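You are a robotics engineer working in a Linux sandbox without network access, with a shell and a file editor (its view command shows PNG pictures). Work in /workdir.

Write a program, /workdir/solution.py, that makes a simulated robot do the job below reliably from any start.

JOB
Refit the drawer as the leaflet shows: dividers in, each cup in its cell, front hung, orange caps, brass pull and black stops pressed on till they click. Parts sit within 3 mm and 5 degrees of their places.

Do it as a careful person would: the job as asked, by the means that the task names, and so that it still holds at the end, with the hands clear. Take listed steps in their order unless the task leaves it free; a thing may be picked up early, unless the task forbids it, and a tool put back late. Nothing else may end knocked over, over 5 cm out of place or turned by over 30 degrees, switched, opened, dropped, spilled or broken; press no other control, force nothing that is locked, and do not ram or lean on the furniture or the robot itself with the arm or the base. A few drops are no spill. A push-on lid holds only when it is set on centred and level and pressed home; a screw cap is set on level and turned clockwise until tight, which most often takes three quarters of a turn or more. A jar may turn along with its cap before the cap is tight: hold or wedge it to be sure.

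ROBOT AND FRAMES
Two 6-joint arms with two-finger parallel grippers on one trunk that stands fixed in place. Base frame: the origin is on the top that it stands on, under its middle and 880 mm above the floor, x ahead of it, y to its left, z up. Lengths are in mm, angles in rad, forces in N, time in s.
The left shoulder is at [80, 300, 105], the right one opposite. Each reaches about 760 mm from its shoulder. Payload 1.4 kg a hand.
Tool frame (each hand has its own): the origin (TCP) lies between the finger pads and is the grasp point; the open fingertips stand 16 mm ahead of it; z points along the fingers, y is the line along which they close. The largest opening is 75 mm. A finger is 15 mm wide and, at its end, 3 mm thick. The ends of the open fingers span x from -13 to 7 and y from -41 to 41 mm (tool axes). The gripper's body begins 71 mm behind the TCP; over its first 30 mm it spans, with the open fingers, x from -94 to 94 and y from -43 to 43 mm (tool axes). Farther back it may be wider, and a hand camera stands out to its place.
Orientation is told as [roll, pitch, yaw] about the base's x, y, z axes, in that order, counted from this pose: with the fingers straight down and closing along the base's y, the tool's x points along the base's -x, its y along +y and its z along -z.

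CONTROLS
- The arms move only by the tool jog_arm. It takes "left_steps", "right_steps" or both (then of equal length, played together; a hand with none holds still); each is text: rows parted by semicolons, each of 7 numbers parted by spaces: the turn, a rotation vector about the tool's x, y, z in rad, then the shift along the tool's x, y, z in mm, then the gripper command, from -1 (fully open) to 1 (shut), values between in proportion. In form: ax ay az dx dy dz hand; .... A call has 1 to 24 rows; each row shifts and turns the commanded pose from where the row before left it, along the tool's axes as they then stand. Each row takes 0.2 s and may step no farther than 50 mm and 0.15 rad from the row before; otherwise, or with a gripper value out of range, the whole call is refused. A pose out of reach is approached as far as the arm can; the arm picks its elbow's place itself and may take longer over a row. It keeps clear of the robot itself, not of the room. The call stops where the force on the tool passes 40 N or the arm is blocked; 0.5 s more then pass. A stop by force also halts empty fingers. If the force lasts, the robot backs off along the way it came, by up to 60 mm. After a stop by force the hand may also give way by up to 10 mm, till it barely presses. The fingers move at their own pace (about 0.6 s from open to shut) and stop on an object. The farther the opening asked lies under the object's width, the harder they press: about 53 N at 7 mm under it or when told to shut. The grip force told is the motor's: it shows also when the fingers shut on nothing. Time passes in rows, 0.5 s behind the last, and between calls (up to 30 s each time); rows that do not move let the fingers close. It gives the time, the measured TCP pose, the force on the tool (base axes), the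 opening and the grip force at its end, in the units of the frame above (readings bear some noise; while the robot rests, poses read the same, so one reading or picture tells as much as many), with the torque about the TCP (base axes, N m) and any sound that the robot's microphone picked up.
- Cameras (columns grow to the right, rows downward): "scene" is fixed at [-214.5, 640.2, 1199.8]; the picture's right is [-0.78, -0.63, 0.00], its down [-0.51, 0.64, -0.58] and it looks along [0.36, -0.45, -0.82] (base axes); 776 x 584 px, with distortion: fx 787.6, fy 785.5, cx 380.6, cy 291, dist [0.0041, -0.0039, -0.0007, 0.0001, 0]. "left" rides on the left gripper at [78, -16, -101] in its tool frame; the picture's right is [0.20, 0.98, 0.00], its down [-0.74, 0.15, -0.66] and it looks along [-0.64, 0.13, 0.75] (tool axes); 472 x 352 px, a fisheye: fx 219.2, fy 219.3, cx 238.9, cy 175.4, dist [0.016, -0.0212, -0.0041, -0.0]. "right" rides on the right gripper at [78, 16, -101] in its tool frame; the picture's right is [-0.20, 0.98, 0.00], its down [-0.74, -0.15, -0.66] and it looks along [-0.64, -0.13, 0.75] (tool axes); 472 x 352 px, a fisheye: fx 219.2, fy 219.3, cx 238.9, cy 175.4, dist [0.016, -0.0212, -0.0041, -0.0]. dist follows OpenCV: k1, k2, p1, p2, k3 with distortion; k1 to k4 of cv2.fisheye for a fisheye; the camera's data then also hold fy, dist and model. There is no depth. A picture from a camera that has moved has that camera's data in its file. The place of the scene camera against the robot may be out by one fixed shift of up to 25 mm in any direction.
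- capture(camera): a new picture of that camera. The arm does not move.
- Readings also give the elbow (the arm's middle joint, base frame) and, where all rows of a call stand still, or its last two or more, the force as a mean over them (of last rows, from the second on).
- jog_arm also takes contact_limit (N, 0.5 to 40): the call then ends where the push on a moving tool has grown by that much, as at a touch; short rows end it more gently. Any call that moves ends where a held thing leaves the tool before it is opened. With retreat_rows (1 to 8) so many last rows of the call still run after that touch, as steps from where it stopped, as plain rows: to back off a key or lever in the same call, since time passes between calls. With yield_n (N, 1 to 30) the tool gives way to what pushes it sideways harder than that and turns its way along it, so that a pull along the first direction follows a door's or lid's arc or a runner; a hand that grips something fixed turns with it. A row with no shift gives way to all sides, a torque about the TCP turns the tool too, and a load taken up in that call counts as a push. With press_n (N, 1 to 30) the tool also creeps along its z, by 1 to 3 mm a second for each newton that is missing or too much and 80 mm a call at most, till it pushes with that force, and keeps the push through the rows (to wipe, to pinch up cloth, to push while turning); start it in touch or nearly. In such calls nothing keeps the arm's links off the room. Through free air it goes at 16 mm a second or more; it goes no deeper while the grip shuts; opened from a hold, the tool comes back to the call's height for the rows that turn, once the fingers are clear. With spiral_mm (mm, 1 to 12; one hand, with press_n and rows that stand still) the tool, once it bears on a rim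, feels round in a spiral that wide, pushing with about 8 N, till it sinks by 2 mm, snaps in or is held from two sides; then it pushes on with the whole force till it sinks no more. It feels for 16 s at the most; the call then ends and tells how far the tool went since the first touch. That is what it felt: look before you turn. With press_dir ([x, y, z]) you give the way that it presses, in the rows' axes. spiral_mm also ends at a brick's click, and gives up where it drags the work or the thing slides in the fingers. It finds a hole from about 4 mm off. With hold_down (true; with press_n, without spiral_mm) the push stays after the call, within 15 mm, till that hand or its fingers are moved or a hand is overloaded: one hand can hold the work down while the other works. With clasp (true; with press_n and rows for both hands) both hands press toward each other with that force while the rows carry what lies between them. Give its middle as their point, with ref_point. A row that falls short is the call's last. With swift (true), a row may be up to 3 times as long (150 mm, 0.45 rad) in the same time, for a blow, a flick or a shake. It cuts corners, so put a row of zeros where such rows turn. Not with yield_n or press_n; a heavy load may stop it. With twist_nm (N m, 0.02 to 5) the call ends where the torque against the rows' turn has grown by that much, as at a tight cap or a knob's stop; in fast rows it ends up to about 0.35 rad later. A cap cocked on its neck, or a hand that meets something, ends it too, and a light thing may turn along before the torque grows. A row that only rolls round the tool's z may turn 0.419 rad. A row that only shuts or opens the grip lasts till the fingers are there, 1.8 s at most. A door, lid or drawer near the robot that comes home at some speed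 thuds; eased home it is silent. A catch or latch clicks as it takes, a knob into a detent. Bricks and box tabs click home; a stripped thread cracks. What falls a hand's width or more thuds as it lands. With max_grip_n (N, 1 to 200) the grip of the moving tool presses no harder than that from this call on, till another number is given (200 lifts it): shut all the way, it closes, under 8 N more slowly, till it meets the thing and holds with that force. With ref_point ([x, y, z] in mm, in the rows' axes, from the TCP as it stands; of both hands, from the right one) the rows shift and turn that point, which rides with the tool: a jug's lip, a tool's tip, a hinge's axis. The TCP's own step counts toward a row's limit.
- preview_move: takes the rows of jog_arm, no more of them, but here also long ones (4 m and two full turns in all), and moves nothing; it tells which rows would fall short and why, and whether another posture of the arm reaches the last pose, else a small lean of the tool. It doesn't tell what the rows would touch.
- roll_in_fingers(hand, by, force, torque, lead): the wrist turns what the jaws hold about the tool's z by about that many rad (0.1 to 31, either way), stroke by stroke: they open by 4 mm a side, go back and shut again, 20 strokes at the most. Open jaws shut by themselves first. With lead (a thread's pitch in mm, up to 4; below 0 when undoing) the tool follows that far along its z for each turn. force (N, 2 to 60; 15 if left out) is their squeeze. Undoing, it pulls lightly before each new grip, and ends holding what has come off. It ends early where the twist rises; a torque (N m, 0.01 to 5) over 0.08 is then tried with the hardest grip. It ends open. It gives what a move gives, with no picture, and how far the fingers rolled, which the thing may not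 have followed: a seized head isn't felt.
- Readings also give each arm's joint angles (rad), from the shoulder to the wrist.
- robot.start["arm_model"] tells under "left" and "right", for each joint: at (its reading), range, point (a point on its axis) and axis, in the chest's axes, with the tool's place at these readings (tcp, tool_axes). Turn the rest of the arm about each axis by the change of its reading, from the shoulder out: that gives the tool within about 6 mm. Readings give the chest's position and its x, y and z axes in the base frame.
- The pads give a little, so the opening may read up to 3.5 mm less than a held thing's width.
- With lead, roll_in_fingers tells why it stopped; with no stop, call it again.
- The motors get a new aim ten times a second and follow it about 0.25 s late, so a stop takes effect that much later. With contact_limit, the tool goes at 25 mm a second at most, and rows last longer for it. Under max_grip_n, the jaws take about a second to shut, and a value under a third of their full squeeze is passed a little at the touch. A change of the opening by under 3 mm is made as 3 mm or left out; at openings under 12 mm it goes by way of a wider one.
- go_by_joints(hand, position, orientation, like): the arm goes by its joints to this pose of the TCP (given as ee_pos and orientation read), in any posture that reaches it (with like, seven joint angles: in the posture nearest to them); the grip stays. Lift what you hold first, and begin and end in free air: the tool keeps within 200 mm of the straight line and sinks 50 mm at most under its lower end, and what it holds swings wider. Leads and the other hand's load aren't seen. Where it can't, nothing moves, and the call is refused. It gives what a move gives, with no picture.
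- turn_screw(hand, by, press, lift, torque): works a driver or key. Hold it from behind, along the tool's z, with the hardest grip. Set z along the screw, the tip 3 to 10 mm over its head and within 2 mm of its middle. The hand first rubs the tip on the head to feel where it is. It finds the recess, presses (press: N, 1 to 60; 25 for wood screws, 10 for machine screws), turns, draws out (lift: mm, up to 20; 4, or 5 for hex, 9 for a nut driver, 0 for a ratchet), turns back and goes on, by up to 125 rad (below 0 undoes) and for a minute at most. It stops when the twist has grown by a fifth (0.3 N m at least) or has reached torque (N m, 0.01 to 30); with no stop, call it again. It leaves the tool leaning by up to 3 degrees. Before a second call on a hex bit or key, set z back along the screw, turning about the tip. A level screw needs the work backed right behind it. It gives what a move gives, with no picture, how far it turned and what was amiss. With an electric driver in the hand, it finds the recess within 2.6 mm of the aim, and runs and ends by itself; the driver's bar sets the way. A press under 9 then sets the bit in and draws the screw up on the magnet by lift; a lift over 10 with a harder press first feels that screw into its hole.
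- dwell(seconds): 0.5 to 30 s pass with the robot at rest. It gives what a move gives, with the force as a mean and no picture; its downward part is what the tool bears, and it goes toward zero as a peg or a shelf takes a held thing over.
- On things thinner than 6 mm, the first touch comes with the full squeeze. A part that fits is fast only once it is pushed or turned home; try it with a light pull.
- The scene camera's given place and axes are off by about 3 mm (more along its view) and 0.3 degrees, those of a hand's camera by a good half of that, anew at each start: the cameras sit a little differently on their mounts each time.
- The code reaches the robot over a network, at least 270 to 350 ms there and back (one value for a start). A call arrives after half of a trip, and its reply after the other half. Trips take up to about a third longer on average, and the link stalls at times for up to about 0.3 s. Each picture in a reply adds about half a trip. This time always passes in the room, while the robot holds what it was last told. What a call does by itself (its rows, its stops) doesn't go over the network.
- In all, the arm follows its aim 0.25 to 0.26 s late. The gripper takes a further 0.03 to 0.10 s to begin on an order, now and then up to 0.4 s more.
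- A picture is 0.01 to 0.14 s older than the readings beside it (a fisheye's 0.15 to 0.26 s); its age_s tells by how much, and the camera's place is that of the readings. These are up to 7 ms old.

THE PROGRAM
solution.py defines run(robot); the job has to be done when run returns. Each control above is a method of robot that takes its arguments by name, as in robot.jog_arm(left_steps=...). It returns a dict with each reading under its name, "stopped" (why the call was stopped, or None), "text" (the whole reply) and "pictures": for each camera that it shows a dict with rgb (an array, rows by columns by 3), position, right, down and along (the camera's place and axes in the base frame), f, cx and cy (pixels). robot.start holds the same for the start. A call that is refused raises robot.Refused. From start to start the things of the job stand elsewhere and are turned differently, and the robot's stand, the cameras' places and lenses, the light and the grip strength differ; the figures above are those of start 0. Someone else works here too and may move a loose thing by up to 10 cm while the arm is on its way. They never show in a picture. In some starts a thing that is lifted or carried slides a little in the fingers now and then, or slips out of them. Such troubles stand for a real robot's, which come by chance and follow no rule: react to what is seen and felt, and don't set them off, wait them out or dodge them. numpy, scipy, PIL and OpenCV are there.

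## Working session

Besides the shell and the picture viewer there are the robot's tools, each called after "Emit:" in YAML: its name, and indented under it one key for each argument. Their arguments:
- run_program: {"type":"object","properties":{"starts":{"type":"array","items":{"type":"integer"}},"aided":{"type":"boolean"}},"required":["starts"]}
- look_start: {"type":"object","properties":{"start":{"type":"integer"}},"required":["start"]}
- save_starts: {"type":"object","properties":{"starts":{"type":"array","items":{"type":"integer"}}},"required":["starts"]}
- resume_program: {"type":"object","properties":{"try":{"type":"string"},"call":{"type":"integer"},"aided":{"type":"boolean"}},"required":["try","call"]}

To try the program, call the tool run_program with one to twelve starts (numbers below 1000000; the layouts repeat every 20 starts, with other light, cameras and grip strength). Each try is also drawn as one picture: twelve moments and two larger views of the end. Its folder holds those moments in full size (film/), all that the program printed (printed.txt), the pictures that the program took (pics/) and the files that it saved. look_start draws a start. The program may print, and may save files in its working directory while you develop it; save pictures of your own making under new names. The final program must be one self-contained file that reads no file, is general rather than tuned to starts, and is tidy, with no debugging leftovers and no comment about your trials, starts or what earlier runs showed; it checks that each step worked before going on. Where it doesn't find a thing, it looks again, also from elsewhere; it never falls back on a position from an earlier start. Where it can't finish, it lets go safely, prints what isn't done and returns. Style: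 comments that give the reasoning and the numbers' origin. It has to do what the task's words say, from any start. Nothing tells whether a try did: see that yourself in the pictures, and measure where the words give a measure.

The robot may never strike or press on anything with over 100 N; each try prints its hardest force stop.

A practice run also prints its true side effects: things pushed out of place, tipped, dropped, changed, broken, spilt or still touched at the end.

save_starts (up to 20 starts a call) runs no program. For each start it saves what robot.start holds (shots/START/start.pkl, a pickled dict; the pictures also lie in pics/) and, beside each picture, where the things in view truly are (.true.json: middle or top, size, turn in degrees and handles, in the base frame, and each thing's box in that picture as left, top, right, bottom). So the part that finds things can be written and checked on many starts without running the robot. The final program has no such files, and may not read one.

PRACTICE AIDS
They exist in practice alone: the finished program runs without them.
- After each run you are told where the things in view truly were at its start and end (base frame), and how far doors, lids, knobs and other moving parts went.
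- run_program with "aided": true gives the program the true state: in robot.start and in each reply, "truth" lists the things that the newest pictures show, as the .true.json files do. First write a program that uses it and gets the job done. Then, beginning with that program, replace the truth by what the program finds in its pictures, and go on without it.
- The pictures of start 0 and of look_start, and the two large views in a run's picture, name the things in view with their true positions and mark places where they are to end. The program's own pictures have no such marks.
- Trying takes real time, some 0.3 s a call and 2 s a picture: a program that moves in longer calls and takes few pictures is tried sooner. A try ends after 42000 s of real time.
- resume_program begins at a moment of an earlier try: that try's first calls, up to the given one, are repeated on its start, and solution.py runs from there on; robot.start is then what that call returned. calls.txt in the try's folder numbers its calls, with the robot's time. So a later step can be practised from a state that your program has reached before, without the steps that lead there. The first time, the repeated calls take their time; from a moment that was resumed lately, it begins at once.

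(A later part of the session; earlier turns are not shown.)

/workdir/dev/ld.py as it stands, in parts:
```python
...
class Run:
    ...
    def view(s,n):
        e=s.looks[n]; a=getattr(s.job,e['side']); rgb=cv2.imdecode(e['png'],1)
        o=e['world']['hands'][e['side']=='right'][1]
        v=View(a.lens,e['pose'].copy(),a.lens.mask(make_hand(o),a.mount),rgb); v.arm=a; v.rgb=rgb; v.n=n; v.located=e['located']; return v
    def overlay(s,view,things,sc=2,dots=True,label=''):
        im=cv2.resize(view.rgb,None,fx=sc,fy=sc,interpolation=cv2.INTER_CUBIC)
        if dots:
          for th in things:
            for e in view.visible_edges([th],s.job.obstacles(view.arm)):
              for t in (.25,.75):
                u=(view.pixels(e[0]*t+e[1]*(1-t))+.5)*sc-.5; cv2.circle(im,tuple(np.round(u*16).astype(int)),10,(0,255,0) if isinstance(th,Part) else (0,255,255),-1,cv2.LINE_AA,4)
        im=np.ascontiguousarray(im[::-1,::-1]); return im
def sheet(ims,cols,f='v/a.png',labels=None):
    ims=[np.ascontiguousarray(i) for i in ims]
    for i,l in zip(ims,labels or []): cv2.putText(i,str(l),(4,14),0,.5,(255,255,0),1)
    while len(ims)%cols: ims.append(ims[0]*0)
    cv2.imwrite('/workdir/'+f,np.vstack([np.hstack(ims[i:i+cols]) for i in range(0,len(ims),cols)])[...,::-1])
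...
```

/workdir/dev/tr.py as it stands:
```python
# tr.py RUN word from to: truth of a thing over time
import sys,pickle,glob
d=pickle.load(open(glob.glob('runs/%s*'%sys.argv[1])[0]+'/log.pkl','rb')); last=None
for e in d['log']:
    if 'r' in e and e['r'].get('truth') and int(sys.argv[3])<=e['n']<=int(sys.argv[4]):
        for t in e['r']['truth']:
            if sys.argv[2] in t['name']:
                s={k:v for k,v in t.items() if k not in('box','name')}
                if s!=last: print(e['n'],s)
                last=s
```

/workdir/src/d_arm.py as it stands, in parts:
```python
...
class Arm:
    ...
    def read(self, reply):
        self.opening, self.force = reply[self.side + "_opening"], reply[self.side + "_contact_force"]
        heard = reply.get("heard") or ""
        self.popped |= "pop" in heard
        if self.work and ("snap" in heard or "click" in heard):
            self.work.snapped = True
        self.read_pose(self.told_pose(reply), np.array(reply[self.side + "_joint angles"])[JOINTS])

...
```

```bash
cd /workdir; cat src/b_kit.py; cat dev/ld.py
```

```text
# ---------------------------------------------------------------- the kit
# Sizes are the kit's own, in mm. The kit's frame has its origin on the table under the
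# drawer's middle, x toward the drawer's back and z up.

BOARD, FLOOR, RIM = 16.0, 30.0, 85.8        # heights: work board, drawer floor, wall tops
LONG_GROOVES, SHORT_GROOVES = (34, -34), (-90, -30, 30, 90)
FRONT_STUDS = [(-87, -126), (-87, 126)]
BACK_STUDS = [(107.2, -120), (107.2, 120)]
FRONT_STUD_TOP, BACK_STUD_TOP = 99.0, 95.0

# The parts' colours in the hand cameras, as logarithms: red over green, blue over green, brightness.
COLOURS = dict(red=(1.07, -0.13, 4.0), blue=(-0.46, 0.54, 4.0), yellow=(0.3, -1.1, 4.3),
               white=(0.05, -0.08, 4.9), orange=(0.47, -0.58, 4.9), black=(0.08, -0.04, 4.1),
               brass=(0.24, -0.64, 4.8), sage=(-0.03, -0.12, 5.2), walnut=(0.33, -0.27, 4.4),
               birch=(0.27, -0.38, 5.0))
COLOUR_SCATTER = np.array([0.08, 0.1, 0.35])
LIT = np.array([0.75, 0.75, 1.15])      # a cup's outside is so much paler and brighter than its inside


def spans(half, cuts, width):
    """What is left of -half..half between cuts of this width."""
    ends = [-half] + [c + s * width / 2 for c in sorted(cuts) for s in SIDES] + [half]
    return list(zip(ends[::2], ends[1::2]))


def make_drawer():
    """200 x 300 inside; 8 mm walls lined with 4 mm plates, whose 6.6 mm gaps are the grooves."""
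    drawer = Thing("drawer")
    outline = [(112, 162), (112, -162), (-112, -162), (-112, 162), (112, 162)]
    for z in (24, RIM):
        drawer.line(*[(x, y, z) for x, y in outline])
    drawer.block((-112, 112), (-162, 162), (BOARD, FLOOR))
    for x, y in outline[1:]:
        drawer.line((x, y, 24), (x, y, RIM))
    for s in SIDES:
        drawer.block((104 * s, 112 * s), (-162, 162), (FLOOR, RIM))
        drawer.block((-112, 112), (154 * s, 162 * s), (FLOOR, RIM))
        for a, b in spans(150, SHORT_GROOVES, 6.6):
            drawer.block((100 * s, 104 * s), (a, b), (FLOOR, RIM - 2))
            drawer.line((100 * s, a, RIM - 5), (100 * s, a, FLOOR), (100 * s, b, FLOOR),
                        (100 * s, b, RIM - 5))
            drawer.line((100 * s, a + 3, RIM), (100 * s, b - 3, RIM))
        for a, b in spans(100, LONG_GROOVES, 6.6):
            drawer.block((a, b), (150 * s, 154 * s), (FLOOR, RIM - 2))
            drawer.line((a, 150 * s, RIM - 5), (a, 150 * s, FLOOR), (b, 150 * s, FLOOR),
                        (b, 150 * s, RIM - 5))
            drawer.line((a + 3, 150 * s, RIM), (b - 3, 150 * s, RIM))
        # The corner blocks that carry the front's studs.
        drawer.block((-100, -75), (114 * s, 150 * s), (FLOOR, RIM))
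        drawer.line((-75, 114 * s, FLOOR), (-75, 114 * s, RIM))
        for z in (FLOOR, RIM):
            drawer.line((-100, 114 * s, z), (-75, 114 * s, z), (-75, 150 * s, z))
    for x, y in FRONT_STUDS:
        drawer.post(x, y, (RIM, FRONT_STUD_TOP - 2), 2.9)
    for x, y in BACK_STUDS:
        drawer.post(x, y, (RIM, BACK_STUD_TOP - 2), 2.9)
    return drawer


def make_board():
    """The work board with the blocks that hold the drawer and the leaflet's plinth."""
    board = Thing("board")
    board.block((-147, 210), (-430, 430), (0, BOARD))
    board.line((-147, -430, BOARD), (-147, 430, BOARD))
    board.block((-1000, 1000), (-1000, 1000), (-50, 0))
    board.block((124, 300), (-199.3, 199.3), (BOARD, 60))
    for s in SIDES:
        board.line((124, 199.3 * s, 60), (124, 199.3 * s, BOARD), (200, 199.3 * s, BOARD))
        board.box((-87, -37), (162 * s, 174.3 * s), (BOARD, 40.5))
        board.box((43, 93), (162 * s, 174.3 * s), (BOARD, 40.5))
        board.block((-122, -112), (85 * s, 135 * s), (BOARD, 25))
    return board


# The leaflet's plan "from above": where it shows the drawer's middle (y, z), and its scale.
PLAN_MIDDLE, PLAN_SCALE = np.array([-101, 51.4]), 0.259
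CELLS = np.array(list(itertools.product((-68.5, 0, 68.5), (-120, -60, 0, 60, 120))))


def make_leaflet():
    """It leans back by 30 degrees; its frame has z up the sheet and x into it."""
    leaflet = Thing("leaflet")
    leaflet.block((0, 10), (-210.8, 210.8), (0, 300))
    leaflet.line((0, -210.8, 280), (0, -210.8, 0), (0, 210.8, 0), (0, 210.8, 280))
    leaflet.pose = frame((127.2, 0, 64.5), (0, np.pi / 6, 0))
    return leaflet


TIPS, TIP_RADIUS = 16, 8     # the fingers end so far ahead of the tool's origin, in an arc of this radius


def make_hand(opening):
    """A gripper in its tool frame. Its wedge fingers flare on the side away from the camera;
    the hollow of that flare counts as filled."""
    hand = Thing("hand")
    for s in SIDES:
        def across(thickness):
            return s * opening / 2, s * (opening / 2 + thickness)
        hand.block((-5, 5), across(3), (16, 0), (-23, 7), across(6), spacing=6)
        hand.block((-23, 7), across(6), (0, -59), (-94, 10), across(23), spacing=8)
        hand.block((-94, 10), across(23), (-59, -72), (-94, 11), across(27), spacing=20)
    hand.block((-94, 12), (-34, 34), (-64, -72), spacing=60)        # the fingers' carriages
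    hand.block((-94, 3), (-46, 46), (-72, -100), spacing=30)
    hand.block((-76, -12), (-32, 32), (-100, -260), spacing=60)
    return hand


class Grip:
    """A tool pose in a part's frame, and the part's width between the pads.

    The open hand may come down shy of that pose, along its closing line; the fingers then
    slide the part over as they shut.
    """

    def __init__(self, pose, width, cost=0.0, shy=0.0, level=False):
        self.pose, self.width, self.cost = pose, width, cost + abs(shy) / 10
        self.taking = pose @ frame((0, shy, 0))
        self.wide = min(width + 20, 75)         # the opening to take it
        self.narrow = min(width + 9, 75)        # and to let go of it
        self.level = level                      # it serves only while the part stands upright


class Part(Thing):
    """A thing to fit. Its frame has z up and its origin in the middle of its underside."""

    def __init__(self, name, size, colour):
        super().__init__(name)
        self.size, self.colour = np.array(size, float), np.array(COLOURS[colour])
        # Errors of place are judged at its marks, and its colour at its patches.
        self.marks = np.array([(i, j, 0) for i in SIDES for j in SIDES]) * self.size / 2
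        self.foot = np.sign(self.marks) * (3 + self.size / 12)      # it stands if there is ground under these
        self.patches = np.vstack([self.marks * share for share in (0, 0.25, 0.5)]) + (0, 0, size[2])
        self.dyed = np.zeros((0, 3))    # points just inside its outline, if its hue is unlike the wood's
        self.turns = (0, np.pi)         # turns about z that leave it looking the same
        self.stances = [np.eye(4)]      # the ways it stands, which a look at its top does not tell apart
        self.falls = []                 # the ways it may lie and still be set upright again
        self.least_fit = 0.3            # the share of its edges that must be found to believe in it
        self.squeeze = 200              # N; 200 is the full grip
        self.give = 4.5                 # mm that the opening may read under its width
        self.weight = 0.3               # N
        self.speed = FAST               # at which it is carried
        self.drag = 1.5                 # N that it may take to slide it down into its place
        self.stands = (0,)              # how far above the board it may be stored
        self.holders = Thing("holders")     # what it is stored in, which stays behind
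        self.movable = False            # it stands free, so that someone may shift it
        self.small = max(size) < 25     # in the hand, the fingers hide it from the other hand's camera
        self.pokes = []                 # for a push fit: tool poses whose shut fingertips press it home
        self.grips = []
        self.rescue_grips = []          # for a slab that has toppled, to stand it up again
        self.lift = size[2] + 22        # so far up it is clear of its neighbours
        self.gate = RIM - FLOOR         # how far above its place it may first catch on something
        self.sway = (7, 7)              # mm along its x and y by which it is stirred where it catches
        self.entry = None               # poses against its place: it arrives, is measured, goes in
        self.found = False              # its pose is known well enough to keep clear of it
        self.known = False              # its pose is measured and it has not been touched since
        self.fell = False               # it has slipped or gone missing, so it may lie on its side
        self.goes = 0                   # how often it was tried in vain in the present grip
        self.evidence = 0               # how many more of its edges were last found than by chance
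        self.snapped = False            # it was heard to snap home
        self.placed = False

    def alike(self, poses):
        """For each pose in turn, all the poses that look the same."""
        return (poses[..., None, :, :] @ frame(turn=np.outer(self.turns, (0, 0, 1)))).reshape(-1, 4, 4)

    def add_grips(self, height, ahead, widths, tilts, shies=(0,)):
        """Grips from above. The point of the pads that is so far ahead of the tool's origin
        comes to this height; widths maps the hand's yaw to the part's width that way.
        A hand that leans backward costs more, since its flare then comes low."""
        for (yaw, width), tilt, shy in itertools.product(widths.items(), tilts, shies):
            pose = hand_pose((0, 0, height), yaw, tilt) @ frame((0, 0, -ahead))
            self.grips.append(Grip(pose, width, max(tilt, -4 * tilt), shy))

    def odd_grips(self, count):
        """Grips for a tight spot: its plain ones, less open, shifted along it (to 14 mm from its ends),
        turned if it is round, and leaning more or less (little over a long part, which the hand would meet)."""
        grips, lean, spin = [], 0.4 if self.size.max() < 100 else 0.1, 0.26 * (len(self.turns) > 2)
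        for plain, shares in zip(RNG.choice(self.grips, count), RNG.uniform(-1, 1, (count, 3))):
            closing, pads = plain.pose[:3, 1], (plain.pose @ (0, 0, 10, 1))[:3]
            along = unit(np.cross(closing, (0, 0, 1)))
            shift = shares[0] * np.clip(np.abs(along) @ self.size / 2 - 14, 0, 30)
            pose = motion(np.r_[shift * along, shares[1] * lean * closing], pads) @ plain.pose
            pose = upright(0, 0, 0, shares[2] * spin) @ pose
            grips.append(Grip(pose, plain.width, plain.cost + norm(shares), level=plain.level))
            grips[-1].wide = grips[-1].narrow
        return grips

    def on_top(self, x, yaw, tilt):
        """The tool pose that sets the fingers' ends on its top at x."""
        return hand_pose((x, 0, self.size[2] + TIP_RADIUS), yaw, tilt) @ frame((0.5, 0, TIP_RADIUS - TIPS))

    def add_pokes(self, x):
        """A leaning hand cocks the part on its stud, where it may jam; so leaning costs much."""
        self.pokes = [Grip(self.on_top(x, yaw, tilt), 0, 30 * tilt)
                      for yaw in np.arange(12) * np.pi / 6 for tilt in (0, 0.1, 0.2, 0.3, 0.4)]

    def set_entry(self, *waypoints):
        """Waypoints are a shift along its x, a height over the gate, and a dip of its x end."""
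        self.entry = np.array([frame((x, 0, self.gate + z), (0, dip, 0)) for x, z, dip in waypoints])


def make_divider(name, length, notches, notch_z):
    """6 x 36 mm strips with 6.6 mm notches that reach half way, from notch_z."""
    part = Part(name, (length, 6, 36), "walnut")
    part.block((-length / 2, length / 2), (-3, 3), (18, 36 - notch_z))
    for y in (-3, 3):
        part.line((-length / 2, y, notch_z), (-length / 2, y, 36 - notch_z),
                  (length / 2, y, 36 - notch_z), (length / 2, y, notch_z))
    for a, b in spans(length / 2, notches, 6.6):
        part.block((a, b), (-3, 3), (18, notch_z))
        part.line(*[(x, y, notch_z) for x, y in ((a, -3), (b, -3), (b, 3), (a, 3), (a, -3))])
    for x, y in itertools.product(notches, (-3, 3)):
        part.line((x - 3.3, y, notch_z), (x - 3.3, y, 18), (x + 3.3, y, 18), (x + 3.3, y, notch_z))
    for s in SIDES:
        part.line((s * length / 2, -3, 36 - notch_z), (s * length / 2, 3, 36 - notch_z))
    part.patches[:, 2] -= 6
    part.least_fit = 0.24       # its lower edges are faint in the rack's shade
    part.add_grips(27, 0, {0: 6, np.pi: 6}, (0.18, 0.26, 0.35, 0.44, 0.53, 0.62))
    # Level, it has only 1 mm to spare at either end. So one end goes in first, aimed at the
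    # middle of its 4 mm deep groove, and is pushed to that groove's bottom to clear the other.
    dip = 12 / length
    # The arm's friction swallows some 4 mm of that push.
    part.set_entry((-1.5, 32, dip), (-1.5, 12, dip), (-1.5, 0, dip), (5.5, 0, dip), (5.5, -5, 0), (1, -8, 0))
    return part


# Loose parts may be shifted close to the drawer or the leaflet, where only a leaning hand has room.
LEANS = (-0.6, -0.3, 0, 0.15, 0.3, 0.45, 0.6, 0.85)


CUP_SLOPE = 2.8 / 52        # a cup narrows by 2.8 mm a side toward its foot


def make_cup(colour):
    """Thin-walled, with rounded corners."""
    part = Part(colour + " cup", (60, 52, 52), colour)
    for x, y in ((30, 22), (26, 26)):
        part.block((2.8 - x, x - 2.8), (2.8 - y, y - 2.8), (0, 51), (-x, x), (-y, y))
    for x, y, z in ((30.3, 26.3, 52), (27.8, 23.8, 52), (27.3, 23.3, 0)):
        for s in SIDES:
            part.line((4 - x, s * y, z), (x - 4, s * y, z))
            part.line((s * x, 4 - y, z), (s * x, y - 4, z))
    for i, j in itertools.product(SIDES, SIDES):
        ends = np.linspace((23.4 * i, 19.4 * j, 2), (26.2 * i, 22.2 * j, 50), 4)
        part.posts += [(ends[k:k + 2], 4) for k in range(3)]
    part.dyed = np.array([(i * (23.6 + CUP_SLOPE * z), j * (19.6 + CUP_SLOPE * z), z) for z in (3, 26, 49)
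                          for i, j in itertools.product((-1, 0, 1), repeat=2) if i or j])
    part.squeeze, part.movable, part.drag = 14, True, 0
    # The fingertips stay above the dividers, whose tops are 16 mm under a seated cup's rim.
    widths = {0: 52, np.pi: 52, np.pi / 2: 60, -np.pi / 2: 60}
    part.add_grips(47, 10, widths, LEANS)
    # Where the open hand has no room round it, one of its 2.5 mm walls is pinched.
    for grip, s in itertools.product(list(part.grips), SIDES):
        outward = s * grip.pose[:3, 1]
        wall = frame((grip.width / 2 - 1.3) * outward + (0, 0, 47), CUP_SLOPE * np.cross((0, 0, 1), outward))
        part.grips.append(Grip(wall @ raised(grip.pose, -47), 2.5, grip.cost + 2.5, level=True))
    # On its side it is taken aslant and swung upright; if need be, it is first moved as it lies.
    for lean in (-1.5, -0.8, 1.05, 1.5):
        part.add_grips(40, 10, widths, [lean])
        for grip in part.grips[-len(widths):]:
            grip.cost = 3 * lean ** 2
    for axis, quarter in itertools.product(np.eye(3)[:2], range(4)):
        tipped = frame(turn=axis * (np.pi / 2 - CUP_SLOPE)) @ frame((0, 0, -26))
        fall = upright(0, 0, 0, quarter * np.pi / 2) @ tipped
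        part.falls.append(raised(fall, -carry(fall, part.skin)[:, 2].min()))
    part.set_entry((0, 26, 0), (0, 6, 0), (0, -8, 0))
    return part


def make_plug(name, colour, diameter, height, stud):
    """A cap or a stop: round, with a hole from below and a dome of about 2 mm on top."""
    part = Part(name, (diameter, diameter, height), colour)
    part.post(0, 0, (0.7, height - 2.2), diameter / 2)
    for z in (0.7, height - 2.2):
        part.ring(0, 0, z, diameter / 2 - 0.2)
    part.marks = np.array([(0, 0, 0), (0, 0, height)])
    part.turns = np.arange(12) * np.pi / 6
    part.weight, part.movable, part.give = 0.05, True, 8        # rubber squashes in the grip
    part.add_pokes(0)
    # The fingertips stay 4 mm above its underside, so that they don't land before it is home.
    part.add_grips(9.5, 11, {yaw: diameter for yaw in part.turns}, LEANS)
    part.gate = stud
    part.set_entry((0, 32, 0), (0, 5, 0), (0, -6, 0))
    return part


EITHER_WAY = [upright(0, 0, 0, yaw) for yaw in (0, np.pi)]
BRACKET_UNDERSIDE, BRACKET_TOP = 56.8, 59.6     # above the front's lower edge


def make_front():
    """The front panel, with two brackets toward x and two pins for the pull."""
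    part = Part("front", (18, 360, 85), "sage")
    part.box((-9, 9), (-180, 180), (0, 85))
    for s in SIDES:
        part.box((9, 44), (115 * s, 137 * s), (BRACKET_UNDERSIDE, BRACKET_TOP))
        part.box((9, 11.5), (115 * s, 137 * s), (BRACKET_TOP, 77))
        part.ring(34, 126 * s, BRACKET_TOP, 3.4)
        part.post(0, 22 * s, (85, 91), 2)
        part.holders.block((-15, 15), (86 * s, 104 * s), (0, 26))
    part.turns, part.stances, part.weight = (0,), EITHER_WAY, 3.0
    part.speed = FAST / 2       # a slab of 18 x 85 mm topples if it lands at 160 mm/s
    # The fingertips stay above the drawer's front wall, which ends 28 mm under the hung front's top.
    part.add_grips(78, 0, {np.pi / 2: 18, -np.pi / 2: 18}, (0, 0.15, 0.3, 0.45))
    for grip in part.grips:
        grip.level = True
    # Toppled, it is wider than the fingers open, but they can pinch its two pins.
    part.rescue_grips = [Grip(part.on_top(0, yaw, tilt), 48, (tilt - 0.4) ** 2)
                         for yaw in (0, np.pi) for tilt in np.arange(-0.75, 1.6, 0.1)]
    # On its face it offers its brackets, though far from its middle.
    for s, yaw, lean in itertools.product(SIDES, (0, np.pi), np.arange(0, 1.2, 0.1)):
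        pose = hand_pose((28, 126 * s, BRACKET_TOP), yaw, (lean - np.pi / 2) * np.cos(yaw)) @ frame((0, 0, -6))
        part.rescue_grips.append(Grip(pose, 22, 2))
    # It comes from ahead of the drawer and is laid against its wall, which squares it to the studs.
    part.lift, part.gate, part.sway = 32, FRONT_STUD_TOP - RIM, (0, 10)
    part.set_entry((-22, 18, 0), (-4, 6, 0), (2, 5, 0), (2, -7, 0))
    return part


PULL_HOLES, PULL_SEAT = 6.8, 10.0       # where its holes are in x, and its seat above its lips' ends


def make_pull():
    """A channel with 2.5 mm lips. Its thick half, with two holes, lies on the front's top edge."""
    part = Part("brass pull", (40.4, 72, 15.6), "brass")
    part.block((-20.2, 20.2), (-36, 36), (13, 15.6))
    part.block((-2.5, 20.2), (-36, 36), (PULL_SEAT, 15.6))
    profile = [(-20.2, 15.6), (-20.2, 0), (-17.7, 0), (-17.7, 13), (-2.5, 13), (-2.5, PULL_SEAT),
               (17.7, PULL_SEAT), (17.7, 0), (20.2, 0), (20.2, 15.6), (-20.2, 15.6)]
    for s in SIDES:
        part.block((17.7 * s, 20.2 * s), (-36, 36), (0, 13))
        part.line(*[(x, 36 * s, z) for x, z in profile])
        part.ring(PULL_HOLES, 22 * s, 15.6, 2.6)
        for z in (0, 15.6):
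            part.line((20.2 * s, -36, z), (20.2 * s, 36, z))
    part.holders.block((-2, 16), (-30, 30), (-6, PULL_SEAT))
    part.turns, part.stances, part.weight, part.stands = (0,), EITHER_WAY, 1.0, (6, 0)
    part.add_pokes(PULL_HOLES)
    part.add_grips(8, 9, {np.pi / 2: 40.4, -np.pi / 2: 40.4}, (-0.45, -0.3, -0.15, 0, 0.15, 0.3), (0, -4, 4))
    part.gate = 7                       # the pins stand 7 mm over the hung front
    part.set_entry((0, 25, 0), (0, 8, 0), (0, -5, 0))
    return part
# load sources + a run's log for offline work
import sys,pickle,time,glob
exec(''.join(open(f).read() for f in sorted(glob.glob('/workdir/src/*.py'))))
np.set_printoptions(precision=2,suppress=True,linewidth=190)
class Fake:
    class Refused(Exception): pass
    def preview_move(s,**k): return dict(text='')
def showp(T): return '%s %s' % (np.round(T[:3, 3] + (297, 0, 0), 1), np.round(np.degrees(Rotation.from_matrix(T[:3, :3]).as_euler('xyz')), 1))
MM=np.array([1,1,1,1e3,1e3,1e3])
class Run:
    def __init__(s,name):
        s.dir=glob.glob('/workdir/runs/%s*'%name)[0]; d=pickle.load(open(s.dir+'/log.pkl','rb')); s.log=d['log']; s.states=d['states']
        s.robot=Fake(); s.robot.start=s.log[0]['r']; s.job=Job(s.robot); s.looks={e['n']:e for e in s.log if e['k']=='look'}
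        if s.states:
            for a,d in zip((s.job.left,s.job.right),pickle.loads(s.states[min(s.states)])['arms']): a.__dict__.update(d)
    def world(s,w):
        for p,d in zip(s.job.parts,w['parts']):
            if len(d)==4: p.pose,p.known,p.found,p.placed=d[0].copy(),*d[1:]
        for a,(pose,o) in zip((s.job.left,s.job.right),w['hands']):
            a.opening=o; a.load=None; a.update_bodies(); a.hand.pose=pose.copy()
    def at(s,n):
        for e in s.looks.values():
            if e['n']<=n:
                a=getattr(s.job,e['side']); a.state=e['state']; a.angles=e['angles']; a.motors=e['motors']; a.command=e['command']; last=e
        s.world(last['world'])
    def view(s,n):
        e=s.looks[n]; a=getattr(s.job,e['side']); rgb=cv2.imdecode(e['png'],1)
        o=e['world']['hands'][e['side']=='right'][1]
        v=View(a.lens,e['pose'].copy(),a.lens.mask(make_hand(o),a.mount),rgb); v.arm=a; v.rgb=rgb; v.n=n; v.located=e['located']; return v
    def overlay(s,view,things,sc=2,dots=True,label=''):
        im=cv2.resize(view.rgb,None,fx=sc,fy=sc,interpolation=cv2.INTER_CUBIC)
        if dots:
          for th in things:
            for e in view.visible_edges([th],s.job.obstacles(view.arm)):
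              for t in (.25,.75):
                u=(view.pixels(e[0]*t+e[1]*(1-t))+.5)*sc-.5; cv2.circle(im,tuple(np.round(u*16).astype(int)),10,(0,255,0) if isinstance(th,Part) else (0,255,255),-1,cv2.LINE_AA,4)
        im=np.ascontiguousarray(im[::-1,::-1]); return im
def sheet(ims,cols,f='v/a.png',labels=None):
    ims=[np.ascontiguousarray(i) for i in ims]
    for i,l in zip(ims,labels or []): cv2.putText(i,str(l),(4,14),0,.5,(255,255,0),1)
    while len(ims)%cols: ims.append(ims[0]*0)
    cv2.imwrite('/workdir/'+f,np.vstack([np.hstack(ims[i:i+cols]) for i in range(0,len(ims),cols)])[...,::-1])
def crop(r,n,P,half=45,size=400,things=(),gain=1.3):
    """virtual pinhole view toward P (base frame), up = z"""
    v=r.view(n); P=np.array(P,float)-(297,0,0); eye=v.pose[:3,3]; w=(P-eye)/norm(P-eye); up=np.array([0,0,1.]) if abs(w[2])<.95 else np.array([1.,0,0])
    rt=np.cross(w,up); rt/=norm(rt); dn=np.cross(w,rt); g=(np.arange(size)-size/2+.5)/size*2*half
    pts=P+g[None,:,None]*rt+g[:,None,None]*dn; px=v.pixels(pts).astype(np.float32)
    im=cv2.remap(v.rgb,px,None,cv2.INTER_CUBIC); im=(255*np.clip(im/255.*gain,0,1)**.8).astype(np.uint8)
    def to(Q):
        d=Q-eye; d=d/(d@w)[...,None]*norm(P-eye); return (np.stack([d@rt,d@dn],-1)/half/2*size+size/2-.5)
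    for th in things:
        for e in v.visible_edges([th],th.solids()):
            for t in (.15,.5,.85): cv2.circle(im,tuple(np.round(to(e[0]*t+e[1]*(1-t))*16).astype(int)),12,(0,255,255),-1,cv2.LINE_AA,4)
    return im
def view_list(r):
    import re
    return [(int(m[1]),np.array(m[2].split(),float)+(0 if 1 else 0),m[3]) for m in re.finditer(r'\[(\d+) \d+s\] VIEW \[(.*?)\] (.*)',open(r.dir+'/printed.txt').read())]
def truth(dirname, which='start'):
    import json,re
    n=int(dirname.split('start')[-1])%20; out={}
    for f in glob.glob('/workdir/shots/%d/pics/*scene.true.json'%n):
        d=json.load(open(f))
        for t in (d if isinstance(d,list) else d.get('things',d)): out[t['name'],tuple(t['centre'])]=t
    T=[]
    for (name,c),t in out.items():
        nm={'sage drawer front panel':'front','brass edge pull':'brass pull','locking cap':'orange cap','rubber stop':'black stop'}.get(name,name.replace(' insert',''))
        if not any(w in nm for w in ('front','pull','cap','stop','divider',' cup')): continue
        yaw=np.radians(t['yaw']+(0 if 'divider' in nm else 90)); c=np.array(c)
        if nm=='front': c=c+(0,-17.5,0)
        T.append((nm,upright(c[0]-297,c[1],t['foot_top_z'][0],yaw)))
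    return T
def spy_search(job):
    f=job.search
    def g(part,*a,**k):
        fit=f(part,*a,**k); job.spied.append((part.name,fit,part.pose.copy())); return fit
    job.search=g; job.spied=[]
```

```bash
cd /workdir; grep -n -i "setback\|toppled\|Giving\|Not fitted" runs/046_start147/out.txt | cut -c1-200 | head -60; grep -n -i "front" runs/046_start147/out.txt | cut -c1-220 | sed -n 1,80p
```

```text
258:[265 555s] SETBACK the short divider is not where it was
501:[520 1072s] SETBACK the right arm stopped: stopped in row 8 (right hand): the held thing left the tool; the commanded pose is now the measured one
513:[536 1095s]  DETECT toppled False [ 401.6 -324.4   50.5] [-105.5   88.    65.3]
535:[568 1181s]  DETECT toppled False [ 401.5 -324.5   49.8] [-88.3  87.9  82.6]
536:[568 1181s] SETBACK the front cannot be found
547:[580 1227s]  DETECT toppled False [ 315.1 -310.9   57.2] [68.8 88.1 61.6]
569:[610 1303s]  DETECT toppled False [ 396.1 -322.7   55.5] [-123.1   88.8   44.4]
570:[610 1303s] SETBACK the front cannot be found
581:[622 1348s]  DETECT toppled False [ 327.2 -332.1   33.5] [ -3.  -63.7 174.4]
603:[652 1424s]  DETECT toppled False [ 394.  -345.6   63.4] [-168.6   87.4    3. ]
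604:[652 1424s] SETBACK the front cannot be found
615:[664 1470s]  DETECT toppled False [ 390.1 -368.5   56.6] [-169.9   74.1    0.1]
637:[696 1556s]  DETECT toppled False [ 319.1 -322.2   44.3] [-85.2 -79.7 -98.6]
638:[696 1556s] SETBACK the front cannot be found
649:[708 1601s]  DETECT toppled False [ 315.2 -319.6   52.9] [85.5 84.9 79.1]
671:[738 1677s]  DETECT toppled False [ 399.4 -328.2   49.5] [-62.3  85.3 110.7]
672:[738 1677s] SETBACK the front cannot be found
683:[750 1723s]  DETECT toppled True [ 310.2 -364.8   55. ] [60.7 86.  54.9]
691:[759 1770s] SETBACK the fingers missed the front
703:[774 1792s]  DETECT toppled False [ 397.7 -327.9   55.3] [-110.    87.    60.3]
725:[806 1876s]  DETECT toppled False [ 398.  -323.1   55.7] [-111.5   88.3   57.9]
726:[806 1876s] SETBACK the front cannot be found
737:[818 1922s]  DETECT toppled False [ 311.6 -357.7   48.6] [ -42.3  -89.1 -146. ]
759:[848 1992s]  DETECT toppled False [ 388.4 -368.6   52.3] [148.   86.4 -53.5]
760:[848 1992s] SETBACK the front cannot be found
771:[860 2038s]  DETECT toppled False [ 406.7 -338.7   53.5] [-177.6   72.7   -4.2]
793:[892 2121s]  DETECT toppled False [ 317.1 -336.7   45.4] [-91.7 -84.7 -93.4]
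794:[892 2121s] SETBACK the front cannot be found
805:[904 2167s]  DETECT toppled False [ 394.3 -353.6   46.6] [-52.5  87.4 115.6]
827:[935 2252s]  DETECT toppled False [ 388.3 -356.1   51. ] [-26.2  87.5 140.5]
828:[935 2252s] SETBACK the front cannot be found
839:[947 2300s]  DETECT toppled False [ 395.8 -324.4   56.7] [-78.8  88.6  90.5]
861:[977 2372s]  DETECT toppled False [ 387.1 -350.1   29.5] [ -1.8 -81.3  -9.5]
862:[977 2372s] SETBACK the front cannot be found
868:    raise Setback("one step failed %d times" % ATTEMPTS)
869:<run_path>.Setback: one step failed 12 times
32:[50 87s]  DETECT front [ 339.4 -410.5   17.3] [-0.   0.1 90. ]
471:[487 973s] grip right front pick [ 339.4 -410.4   95.3] [-0.1 -0.  -0. ] w 18 place [ 339.7 -376.5   94. ] [  0.   -0.  -95.5] RELAY
472:[487 973s] PICK front
476:[492 997s]  search front 1 fit 0.56 moved [-0.19 -0.54 -0.11 -0.46  0.13  0.28] at [ 339.2 -411.1   17.2] [-0.   0.1 90. ]
482:[501 1024s]  measure front 1 fit 0.37 moved [  0.23  -1.57  -1.26 -11.85  -9.77   2.93] at [ 342.4 -378.8   35.3] [-0.5 -0.8 -5.4]
483:[501 1024s]  search front 1 fit 0.43 moved [-0.1  -0.39 -2.24 17.95 -4.57 -0.41] at [ 342.3 -379.2   33. ] [ 0.5 -1.  -5.4]
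489:[506 1035s]  search front 1 fit 0.38 moved [0.04 0.89 0.54 0.29 0.91 0.83] at [ 340.8 -375.4   16.5] [ 0.   0.1 -5.6]
491:[509 1041s] grip right front pick [ 340.8 -375.4   94.5] [ 0.1 -8.6 84.4] w 18 place [176.   0. 107.] [ 0.  -8.6 90. ] final
492:[509 1041s] PICK front
496:[514 1051s]  search front 1 fit 0.52 moved [ 0.63  1.7  -0.14  1.04 -1.68  0.99] at [ 341.4 -373.7   16.4] [ 0.1 -0.  -5.6]
503:[524 1080s] FIND front
512:[536 1095s]   DETECT front None
534:[568 1181s]   DETECT front None
536:[568 1181s] SETBACK the front cannot be found
537:[568 1181s] FIND front
546:[580 1227s]   DETECT front None
568:[610 1303s]   DETECT front None
570:[610 1303s] SETBACK the front cannot be found
571:[610 1303s] FIND front
580:[622 1348s]   DETECT front None
602:[652 1424s]   DETECT front None
604:[652 1424s] SETBACK the front cannot be found
605:[652 1424s] FIND front
614:[664 1470s]   DETECT front None
636:[696 1556s]   DETECT front None
638:[696 1556s] SETBACK the front cannot be found
639:[696 1556s] FIND front
648:[708 1601s]   DETECT front None
670:[738 1677s]   DETECT front None
672:[738 1677s] SETBACK the front cannot be found
673:[738 1677s] FIND front
682:[750 1723s]   DETECT front None
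684:[751 1723s] grip right front pick [ 402.8 -374.9   66.2] [ 3.5  4.9 -5.5] w 48 place [ 402.  -374.9  109.5] [  0.  -83.1 -49.2] RELAY
685:[751 1723s] PICK front
689:[756 1761s]  search front 1 fit 0.36 moved [ -2.11   3.45   0.15   5.53  -1.94 -11.45] at [ 308.1 -361.4   55.2] [61.9 85.6 55.5]
691:[759 1770s] SETBACK the fingers missed the front
693:[762 1776s] FIND front
702:[774 1792s]   DETECT front None
724:[806 1876s]   DETECT front None
726:[806 1876s] SETBACK the front cannot be found
727:[806 1876s] FIND front
736:[818 1922s]   DETECT front None
758:[848 1992s]   DETECT front None
760:[848 1992s] SETBACK the front cannot be found
761:[848 1992s] FIND front
770:[860 2038s]   DETECT front None
792:[892 2121s]   DETECT front None
794:[892 2121s] SETBACK the front cannot be found
795:[892 2121s] FIND front
804:[904 2167s]   DETECT front None
826:[935 2252s]   DETECT front None
828:[935 2252s] SETBACK the front cannot be found
829:[935 2252s] FIND front
838:[947 2300s]   DETECT front None
860:[977 2372s]   DETECT front None
862:[977 2372s] SETBACK the front cannot be found
```

```bash
cd /workdir; cat > /tmp/v147.py <<'E'
exec(open('/workdir/dev/ld.py').read())
R=Run('046_start147')
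ns=[n for n in R.looks if 524<n<=536]+[n for n in R.looks if 751<n<=759]
print(ns)
ims=[R.overlay(R.view(n),[],1) for n in ns]
sheet(ims,3,labels=ns)
E
python3 /tmp/v147.py; python3 dev/tr.py 046_start147 front 515 525 | cut -c1-200 | tail -8;  python3 dev/tr.py 046_start147 front 750 765 | cut -c1-200 | tail -8
```

```text
[528, 531, 534, 756]
515 {'centre': [359.0, -377.0, 62.0], 'size': [360.0, 53.0, 92.0], 'yaw': -96.0, 'tilt': 0, 'foot_top_z': [16.0, 108.0]}
518 {'centre': [356.0, -376.0, 93.0], 'size': [360.0, 53.0, 92.0], 'yaw': -96.0, 'tilt': 0, 'foot_top_z': [47.0, 139.0]}
519 {'centre': [357.0, -376.0, 94.0], 'size': [360.0, 53.0, 92.0], 'yaw': -96.0, 'tilt': 0, 'foot_top_z': [48.0, 140.0]}
520 {'centre': [361.0, -366.0, 20.0], 'size': [360.0, 53.0, 92.0], 'yaw': -93.0, 'tilt': 91, 'foot_top_z': [-42.0, 82.0]}
750 {'centre': [361.0, -366.0, 20.0], 'size': [360.0, 53.0, 92.0], 'yaw': -93.0, 'tilt': 91, 'foot_top_z': [-42.0, 82.0]}
```

View /workdir/v/a.png

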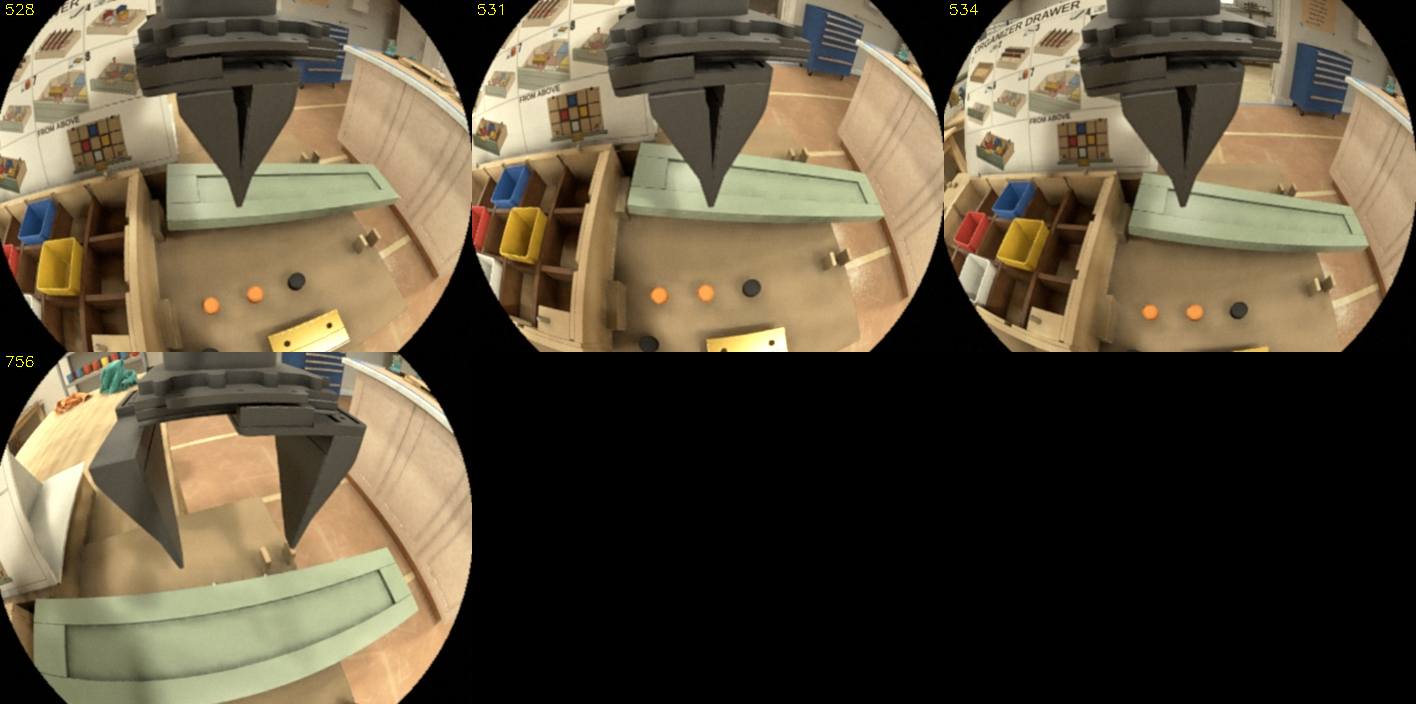

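```bash
cd /workdir; cat src/c_vision.py; sed -n 1,197p src/a_geometry.py | grep -n "class Thing" 
```

```text
# ---------------------------------------------------------------- pictures

def camera_pose(picture):
    pose = frame(picture["position"])
    u, _, vt = np.linalg.svd(np.array([picture["right"], picture["down"], picture["along"]]).T)
    pose[:3, :3] = u @ vt
    return pose


class Lens:
    """A hand camera's fisheye."""

    def __init__(self, picture):
        self.focal = np.array([picture["f"], picture["fy"]])
        self.centre = np.array([picture["cx"], picture["cy"]])
        self.dist = np.r_[np.asarray(picture["dist"])[::-1], 1]
        self.shape = picture["rgb"].shape[:2]

    def project(self, points):
        off_axis = norm(points[..., :2], axis=-1) + 1e-9
        angle = np.arctan2(off_axis, points[..., 2])
        bounded = np.minimum(angle, 1.2)            # the polynomial folds back farther out
        scale = angle * np.polyval(self.dist, bounded ** 2) / off_axis
        return points[..., :2] * scale[..., None] * self.focal + self.centre

    def mask(self, hand, mount):
        """The pixels that show the room: inside the image circle and beside the own hand."""
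        covered = np.zeros(self.shape, np.uint8)
        weights = np.linspace(0, 1, 5)[:, None, None, None]
        for corners in carry(inv(mount), hand.corners):
            filled = (corners[:, None] * weights + corners[None] * (1 - weights)).reshape(-1, 3)
            cv2.fillConvexPoly(covered, cv2.convexHull(self.project(filled).astype(np.int32)), 1)
        free = np.zeros(self.shape, np.uint8)
        cv2.circle(free, tuple(int(v) for v in self.centre), 228, 1, -1)
        free[:2] = free[-2:] = free[:, :2] = free[:, -2:] = 0
        return (free > 0) & (cv2.dilate(covered, np.ones((5, 5), np.uint8)) == 0)


class View:
    """A camera at a pose in the kit's frame, with or without a picture."""

    def __init__(self, lens, pose, mask, rgb=None):
        self.lens, self.pose, self.mask = lens, pose, mask
        if rgb is not None:
            # Logarithms make a contrast the same in light and shade; colour counts double,
            # since shadows change it little.
            self.logs = np.log(rgb.astype(np.float32) + 12)
            self.tones = 2 * self.logs - self.logs.mean(2, keepdims=True)

    def pixels(self, points):
        return self.lens.project((points - self.pose[:3, 3]) @ self.pose[:3, :3])

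    def shows(self, points, solids):
        """Which points are in the picture with nothing in front of them."""
        column, row = np.rint(self.pixels(points)).astype(int).T
        seen = self.mask[row.clip(0, self.mask.shape[0] - 1), column.clip(0, self.mask.shape[1] - 1)]
        seen[seen] = ~hidden(points[seen], self.pose[:3, 3], solids)
        return seen

    def colours(self, points, solids):
        """For the points that it shows, as logarithms: red and blue over green, and brightness."""
        column, row = np.rint(self.pixels(points[self.shows(points, solids)])).astype(int).T
        return self.logs[row, column] @ np.array([(1, -1, 0), (0, -1, 1), (1 / 3, 1 / 3, 1 / 3)]).T

    def detail(self, points):
        """How well it shows level edges at these points: best from 150 mm or less, straight above."""
        rays = self.pose[:3, 3] - points
        distance = norm(rays, axis=-1)
        return np.minimum(150 / distance, 1) * np.maximum(rays[..., 2], 0) / distance

    def visible_edges(self, things, solids):
        edges = np.concatenate([thing.edges(self.pose[:3, 3]) for thing in things])
        for share in (0.15, 0.85):
            edges = edges[self.shows(edges[:, 0] * share + edges[:, 1] * (1 - share), solids)]
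        return edges[norm(self.pixels(edges[:, 0]) - self.pixels(edges[:, 1]), axis=1) > 2]

    def slopes(self, edges, centre):
        """Per edge piece: pixels that it moves sideways for each mm and rad of a motion about
        centre, its normal in the picture, and a weight that grows with its length there."""
        along = self.pixels(edges[:, 1]) - self.pixels(edges[:, 0])
        length = norm(along, axis=1) + 1e-9
        normal = along[:, ::-1] * (-1, 1) / length[:, None]
        middle = edges.mean(1)
        moves = self.pixels(middle[:, None] + 0.01 * np.eye(3)) - self.pixels(middle)[:, None]
        slope = (moves * normal[:, None]).sum(2) / 0.01
        return np.hstack([slope, np.cross(middle - centre, slope)]), normal, np.minimum(length / 12, 1)

    def contrasts(self, edges, normal, reach, step):
        """Per edge piece: the contrast across it at offsets from -reach to reach pixels."""
        shares = np.linspace(0.12, 0.88, 7)[:, None]
        spots = self.pixels(edges[:, :1] * (1 - shares) + edges[:, 1:] * shares)
        offsets = np.arange(-reach - 1, reach + 1.01, step)
        grid = (spots[:, :, None] + offsets[:, None] * normal[:, None, None]).astype(np.float32)
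        if not len(edges):
            return np.zeros((0, len(offsets) - round(2 / step)))
        tones = cv2.remap(self.tones, grid.reshape(-1, len(offsets), 2), None, cv2.INTER_CUBIC,
                          borderMode=cv2.BORDER_REPLICATE).reshape(*grid.shape[:3], 3).mean(1)
        span = round(2 / step)
        return norm(tones[:, span:] - tones[:, :-span], axis=2) / np.sqrt(3)


PIXEL_NOISE = 0.5       # how well one edge piece is located, in pixels


def probe(sights, move, centre, reach, step):
    """Slopes, weights and contrasts of the edges of all sights (view, edges) after a motion."""
    found = []
    for view, edges in sights:
        edges = carry(move, edges)
        slopes, normal, weight = view.slopes(edges, centre)
        found.append((slopes, weight, view.contrasts(edges, normal, reach, step)))
    return [np.concatenate(column) for column in zip(*found)]


def rough_fit(sights, centre, spread):
    """Search the motions that the covariance spread allows, from blurred to sharp contrasts."""
    root = np.linalg.cholesky(spread)
    slopes = np.concatenate([view.slopes(edges, centre)[0] for view, edges in sights]) @ root
    blur = np.percentile(norm(slopes, axis=1), 80)
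    reach = int(np.clip(3 * blur + 10, 12, 45))
    _, weight, contrast = probe(sights, np.eye(4), centre, reach, 1.0)
    contrast = contrast / (contrast + 0.15)         # a faint edge counts nearly like a strong one
    slopes, rows = slopes.astype(np.float32), np.arange(len(slopes)) * (2 * reach + 1)
    tries, scatter = RNG.normal(size=(3000, 6)).astype(np.float32), 0.5
    for width in np.geomspace(np.clip(blur / 3, 1, 3), 0.7, 7):
        ridge = gaussian_filter1d(contrast, width, axis=1)
        ridge = (ridge - uniform_filter1d(ridge, 21, axis=1)) * weight[:, None] * width
        ridge[:, [0, -1]] = 0
        offsets = (tries @ slopes.T + (reach + 0.5)).astype(np.int32).clip(0, 2 * reach)
        score = ridge.ravel()[rows + offsets].sum(1) - 0.15 * (tries ** 2).sum(1)
        best = tries[np.argsort(-score)[:80]]
        noise = RNG.normal(size=(1600, 6)) * RNG.uniform(0.1, 1, (1600, 1)) * scatter
        tries = np.concatenate([best, np.repeat(best, 20, 0) + noise]).astype(np.float32)
        scatter *= 0.62
    return root @ best[0]


def register(sights, centre, spread):
    """Find the motion about centre that lays the edges on those in the pictures.

    Gives the motion (shift and turn), the information that the pictures hold about it, and for
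    each edge piece how surely it has found a partner, and the most that this could be.
    """
    count = sum(len(edges) for _, edges in sights)
    if count < 4:
        return np.zeros(6), np.zeros((6, 6)), np.zeros(count), np.zeros(count)
    step = rough_fit(sights, centre, spread)
    for widths in ((1.5, 1.2, 1.0), (0.8, 0.6, 0.6, 0.6)):
        slopes, weight, contrast = probe(sights, motion(step, centre), centre + step[:3], 5, 0.5)
        before, here, after = contrast[:, :-2], contrast[:, 1:-1], contrast[:, 2:]
        peak = (here > before) & (here >= after) & (here > 0.03)
        shift = 0.5 * (before - after) / np.minimum(before - 2 * here + after, -1e-9)
        place = (np.arange(1, contrast.shape[1] - 1) + np.where(peak, shift, 0)) * 0.5 - 5
        strength = np.where(peak, here / (here + 0.12), 0)
        rows, more = np.arange(len(slopes)), np.zeros(6)
        for width in widths:
            odds = strength * np.exp(-0.5 * ((place - (slopes @ more)[:, None]) / width) ** 2)
            partner = odds.argmax(1)
            trust = weight * odds[rows, partner] ** 2 / (odds.sum(1) + 1e-9)
            information = slopes.T @ (slopes * trust[:, None]) / PIXEL_NOISE ** 2
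            pull = slopes.T @ (trust * place[rows, partner]) / PIXEL_NOISE ** 2
            more = np.linalg.solve(information + inv(spread), pull - inv(spread) @ step)
        step = gap(frame(centre), frame(centre + step[:3] + more[:3], more[3:]) @ frame(turn=step[3:]))
    return step, information, trust, weight


def spread_of(shifts, turns, axes=np.eye(3)):
    """The covariance of a pose with these standard errors along and about the given axes."""
    both = np.kron(np.eye(2), axes)
    return both @ np.diag(np.r_[shifts, turns] ** 2) @ both.T


CELL = 1.5      # mm per cell of a map
MAP = np.stack(np.meshgrid(np.arange(384) * CELL - 280, np.arange(640) * CELL - 480, indexing="ij"), -1)


def edge_map(views, height):
    """The edges that the views show on a level plane; only those at that height add up.

    An edge is a complex number with twice its normal's angle, so that its sign doesn't matter.
    """
    points, total, weights = np.dstack([MAP, np.full(MAP.shape[:2], height)]), 0, 0.5
    for view in views:
        pixels = view.pixels(points).astype(np.float32)
        tones = cv2.GaussianBlur(cv2.remap(view.tones, pixels, None, cv2.INTER_LINEAR), (0, 0), 0.7)
        along_x, along_y = np.gradient(tones, axis=(0, 1))
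        edges = ((along_x + 1j * along_y) ** 2).mean(2)
        weight = view.detail(points) * cv2.remap(view.mask.astype(np.uint8), pixels, None, cv2.INTER_NEAREST)
        total, weights = total + weight * edges / (np.abs(edges) + 0.05 ** 2), weights + weight
    return total / weights


def matches(edges, outline, yaws, count):
    """The likeliest places (x, y, yaw) of an outline of level edge pieces on a map, with scores."""
    spectrum = fft2(edges.astype(np.complex64))
    best, turns = np.full(edges.shape, -np.inf), np.zeros(edges.shape)
    shares = np.linspace(0.05, 0.95, 10)[:, None, None]
    for yaw in yaws:
        turned = carry(upright(0, 0, 0, yaw), outline)
        along = (turned[:, 1] - turned[:, 0]) @ (1, 1j, 0)
        cells = np.rint((turned[:, 0] * shares + turned[:, 1] * (1 - shares)) / CELL).astype(int)
        stamp = np.zeros(edges.shape, np.complex64)
        np.add.at(stamp, (cells[..., 0], cells[..., 1]), np.tile(-along ** 2 / np.abs(along), (10, 1)))
        score = ifft2(spectrum * fft2(stamp).conj()).real / (10 * np.abs(along).sum())
        turns[score > best], best = yaw, np.maximum(score, best)
    peaks = np.argwhere(best == maximum_filter(best, 9))
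    peaks = peaks[np.argsort(-best[tuple(peaks.T)])[:count]]
    return [(*MAP[i, j], turns[i, j], best[i, j]) for i, j in peaks]


def colour_at(points, views, solids):
    """The middling colour that the views show at some points."""
    samples = np.vstack([np.zeros((0, 3))] + [view.colours(points, solids) for view in views])
    return np.median(samples, 0) if len(samples) else np.full(3, np.nan)
100:class Thing:
```

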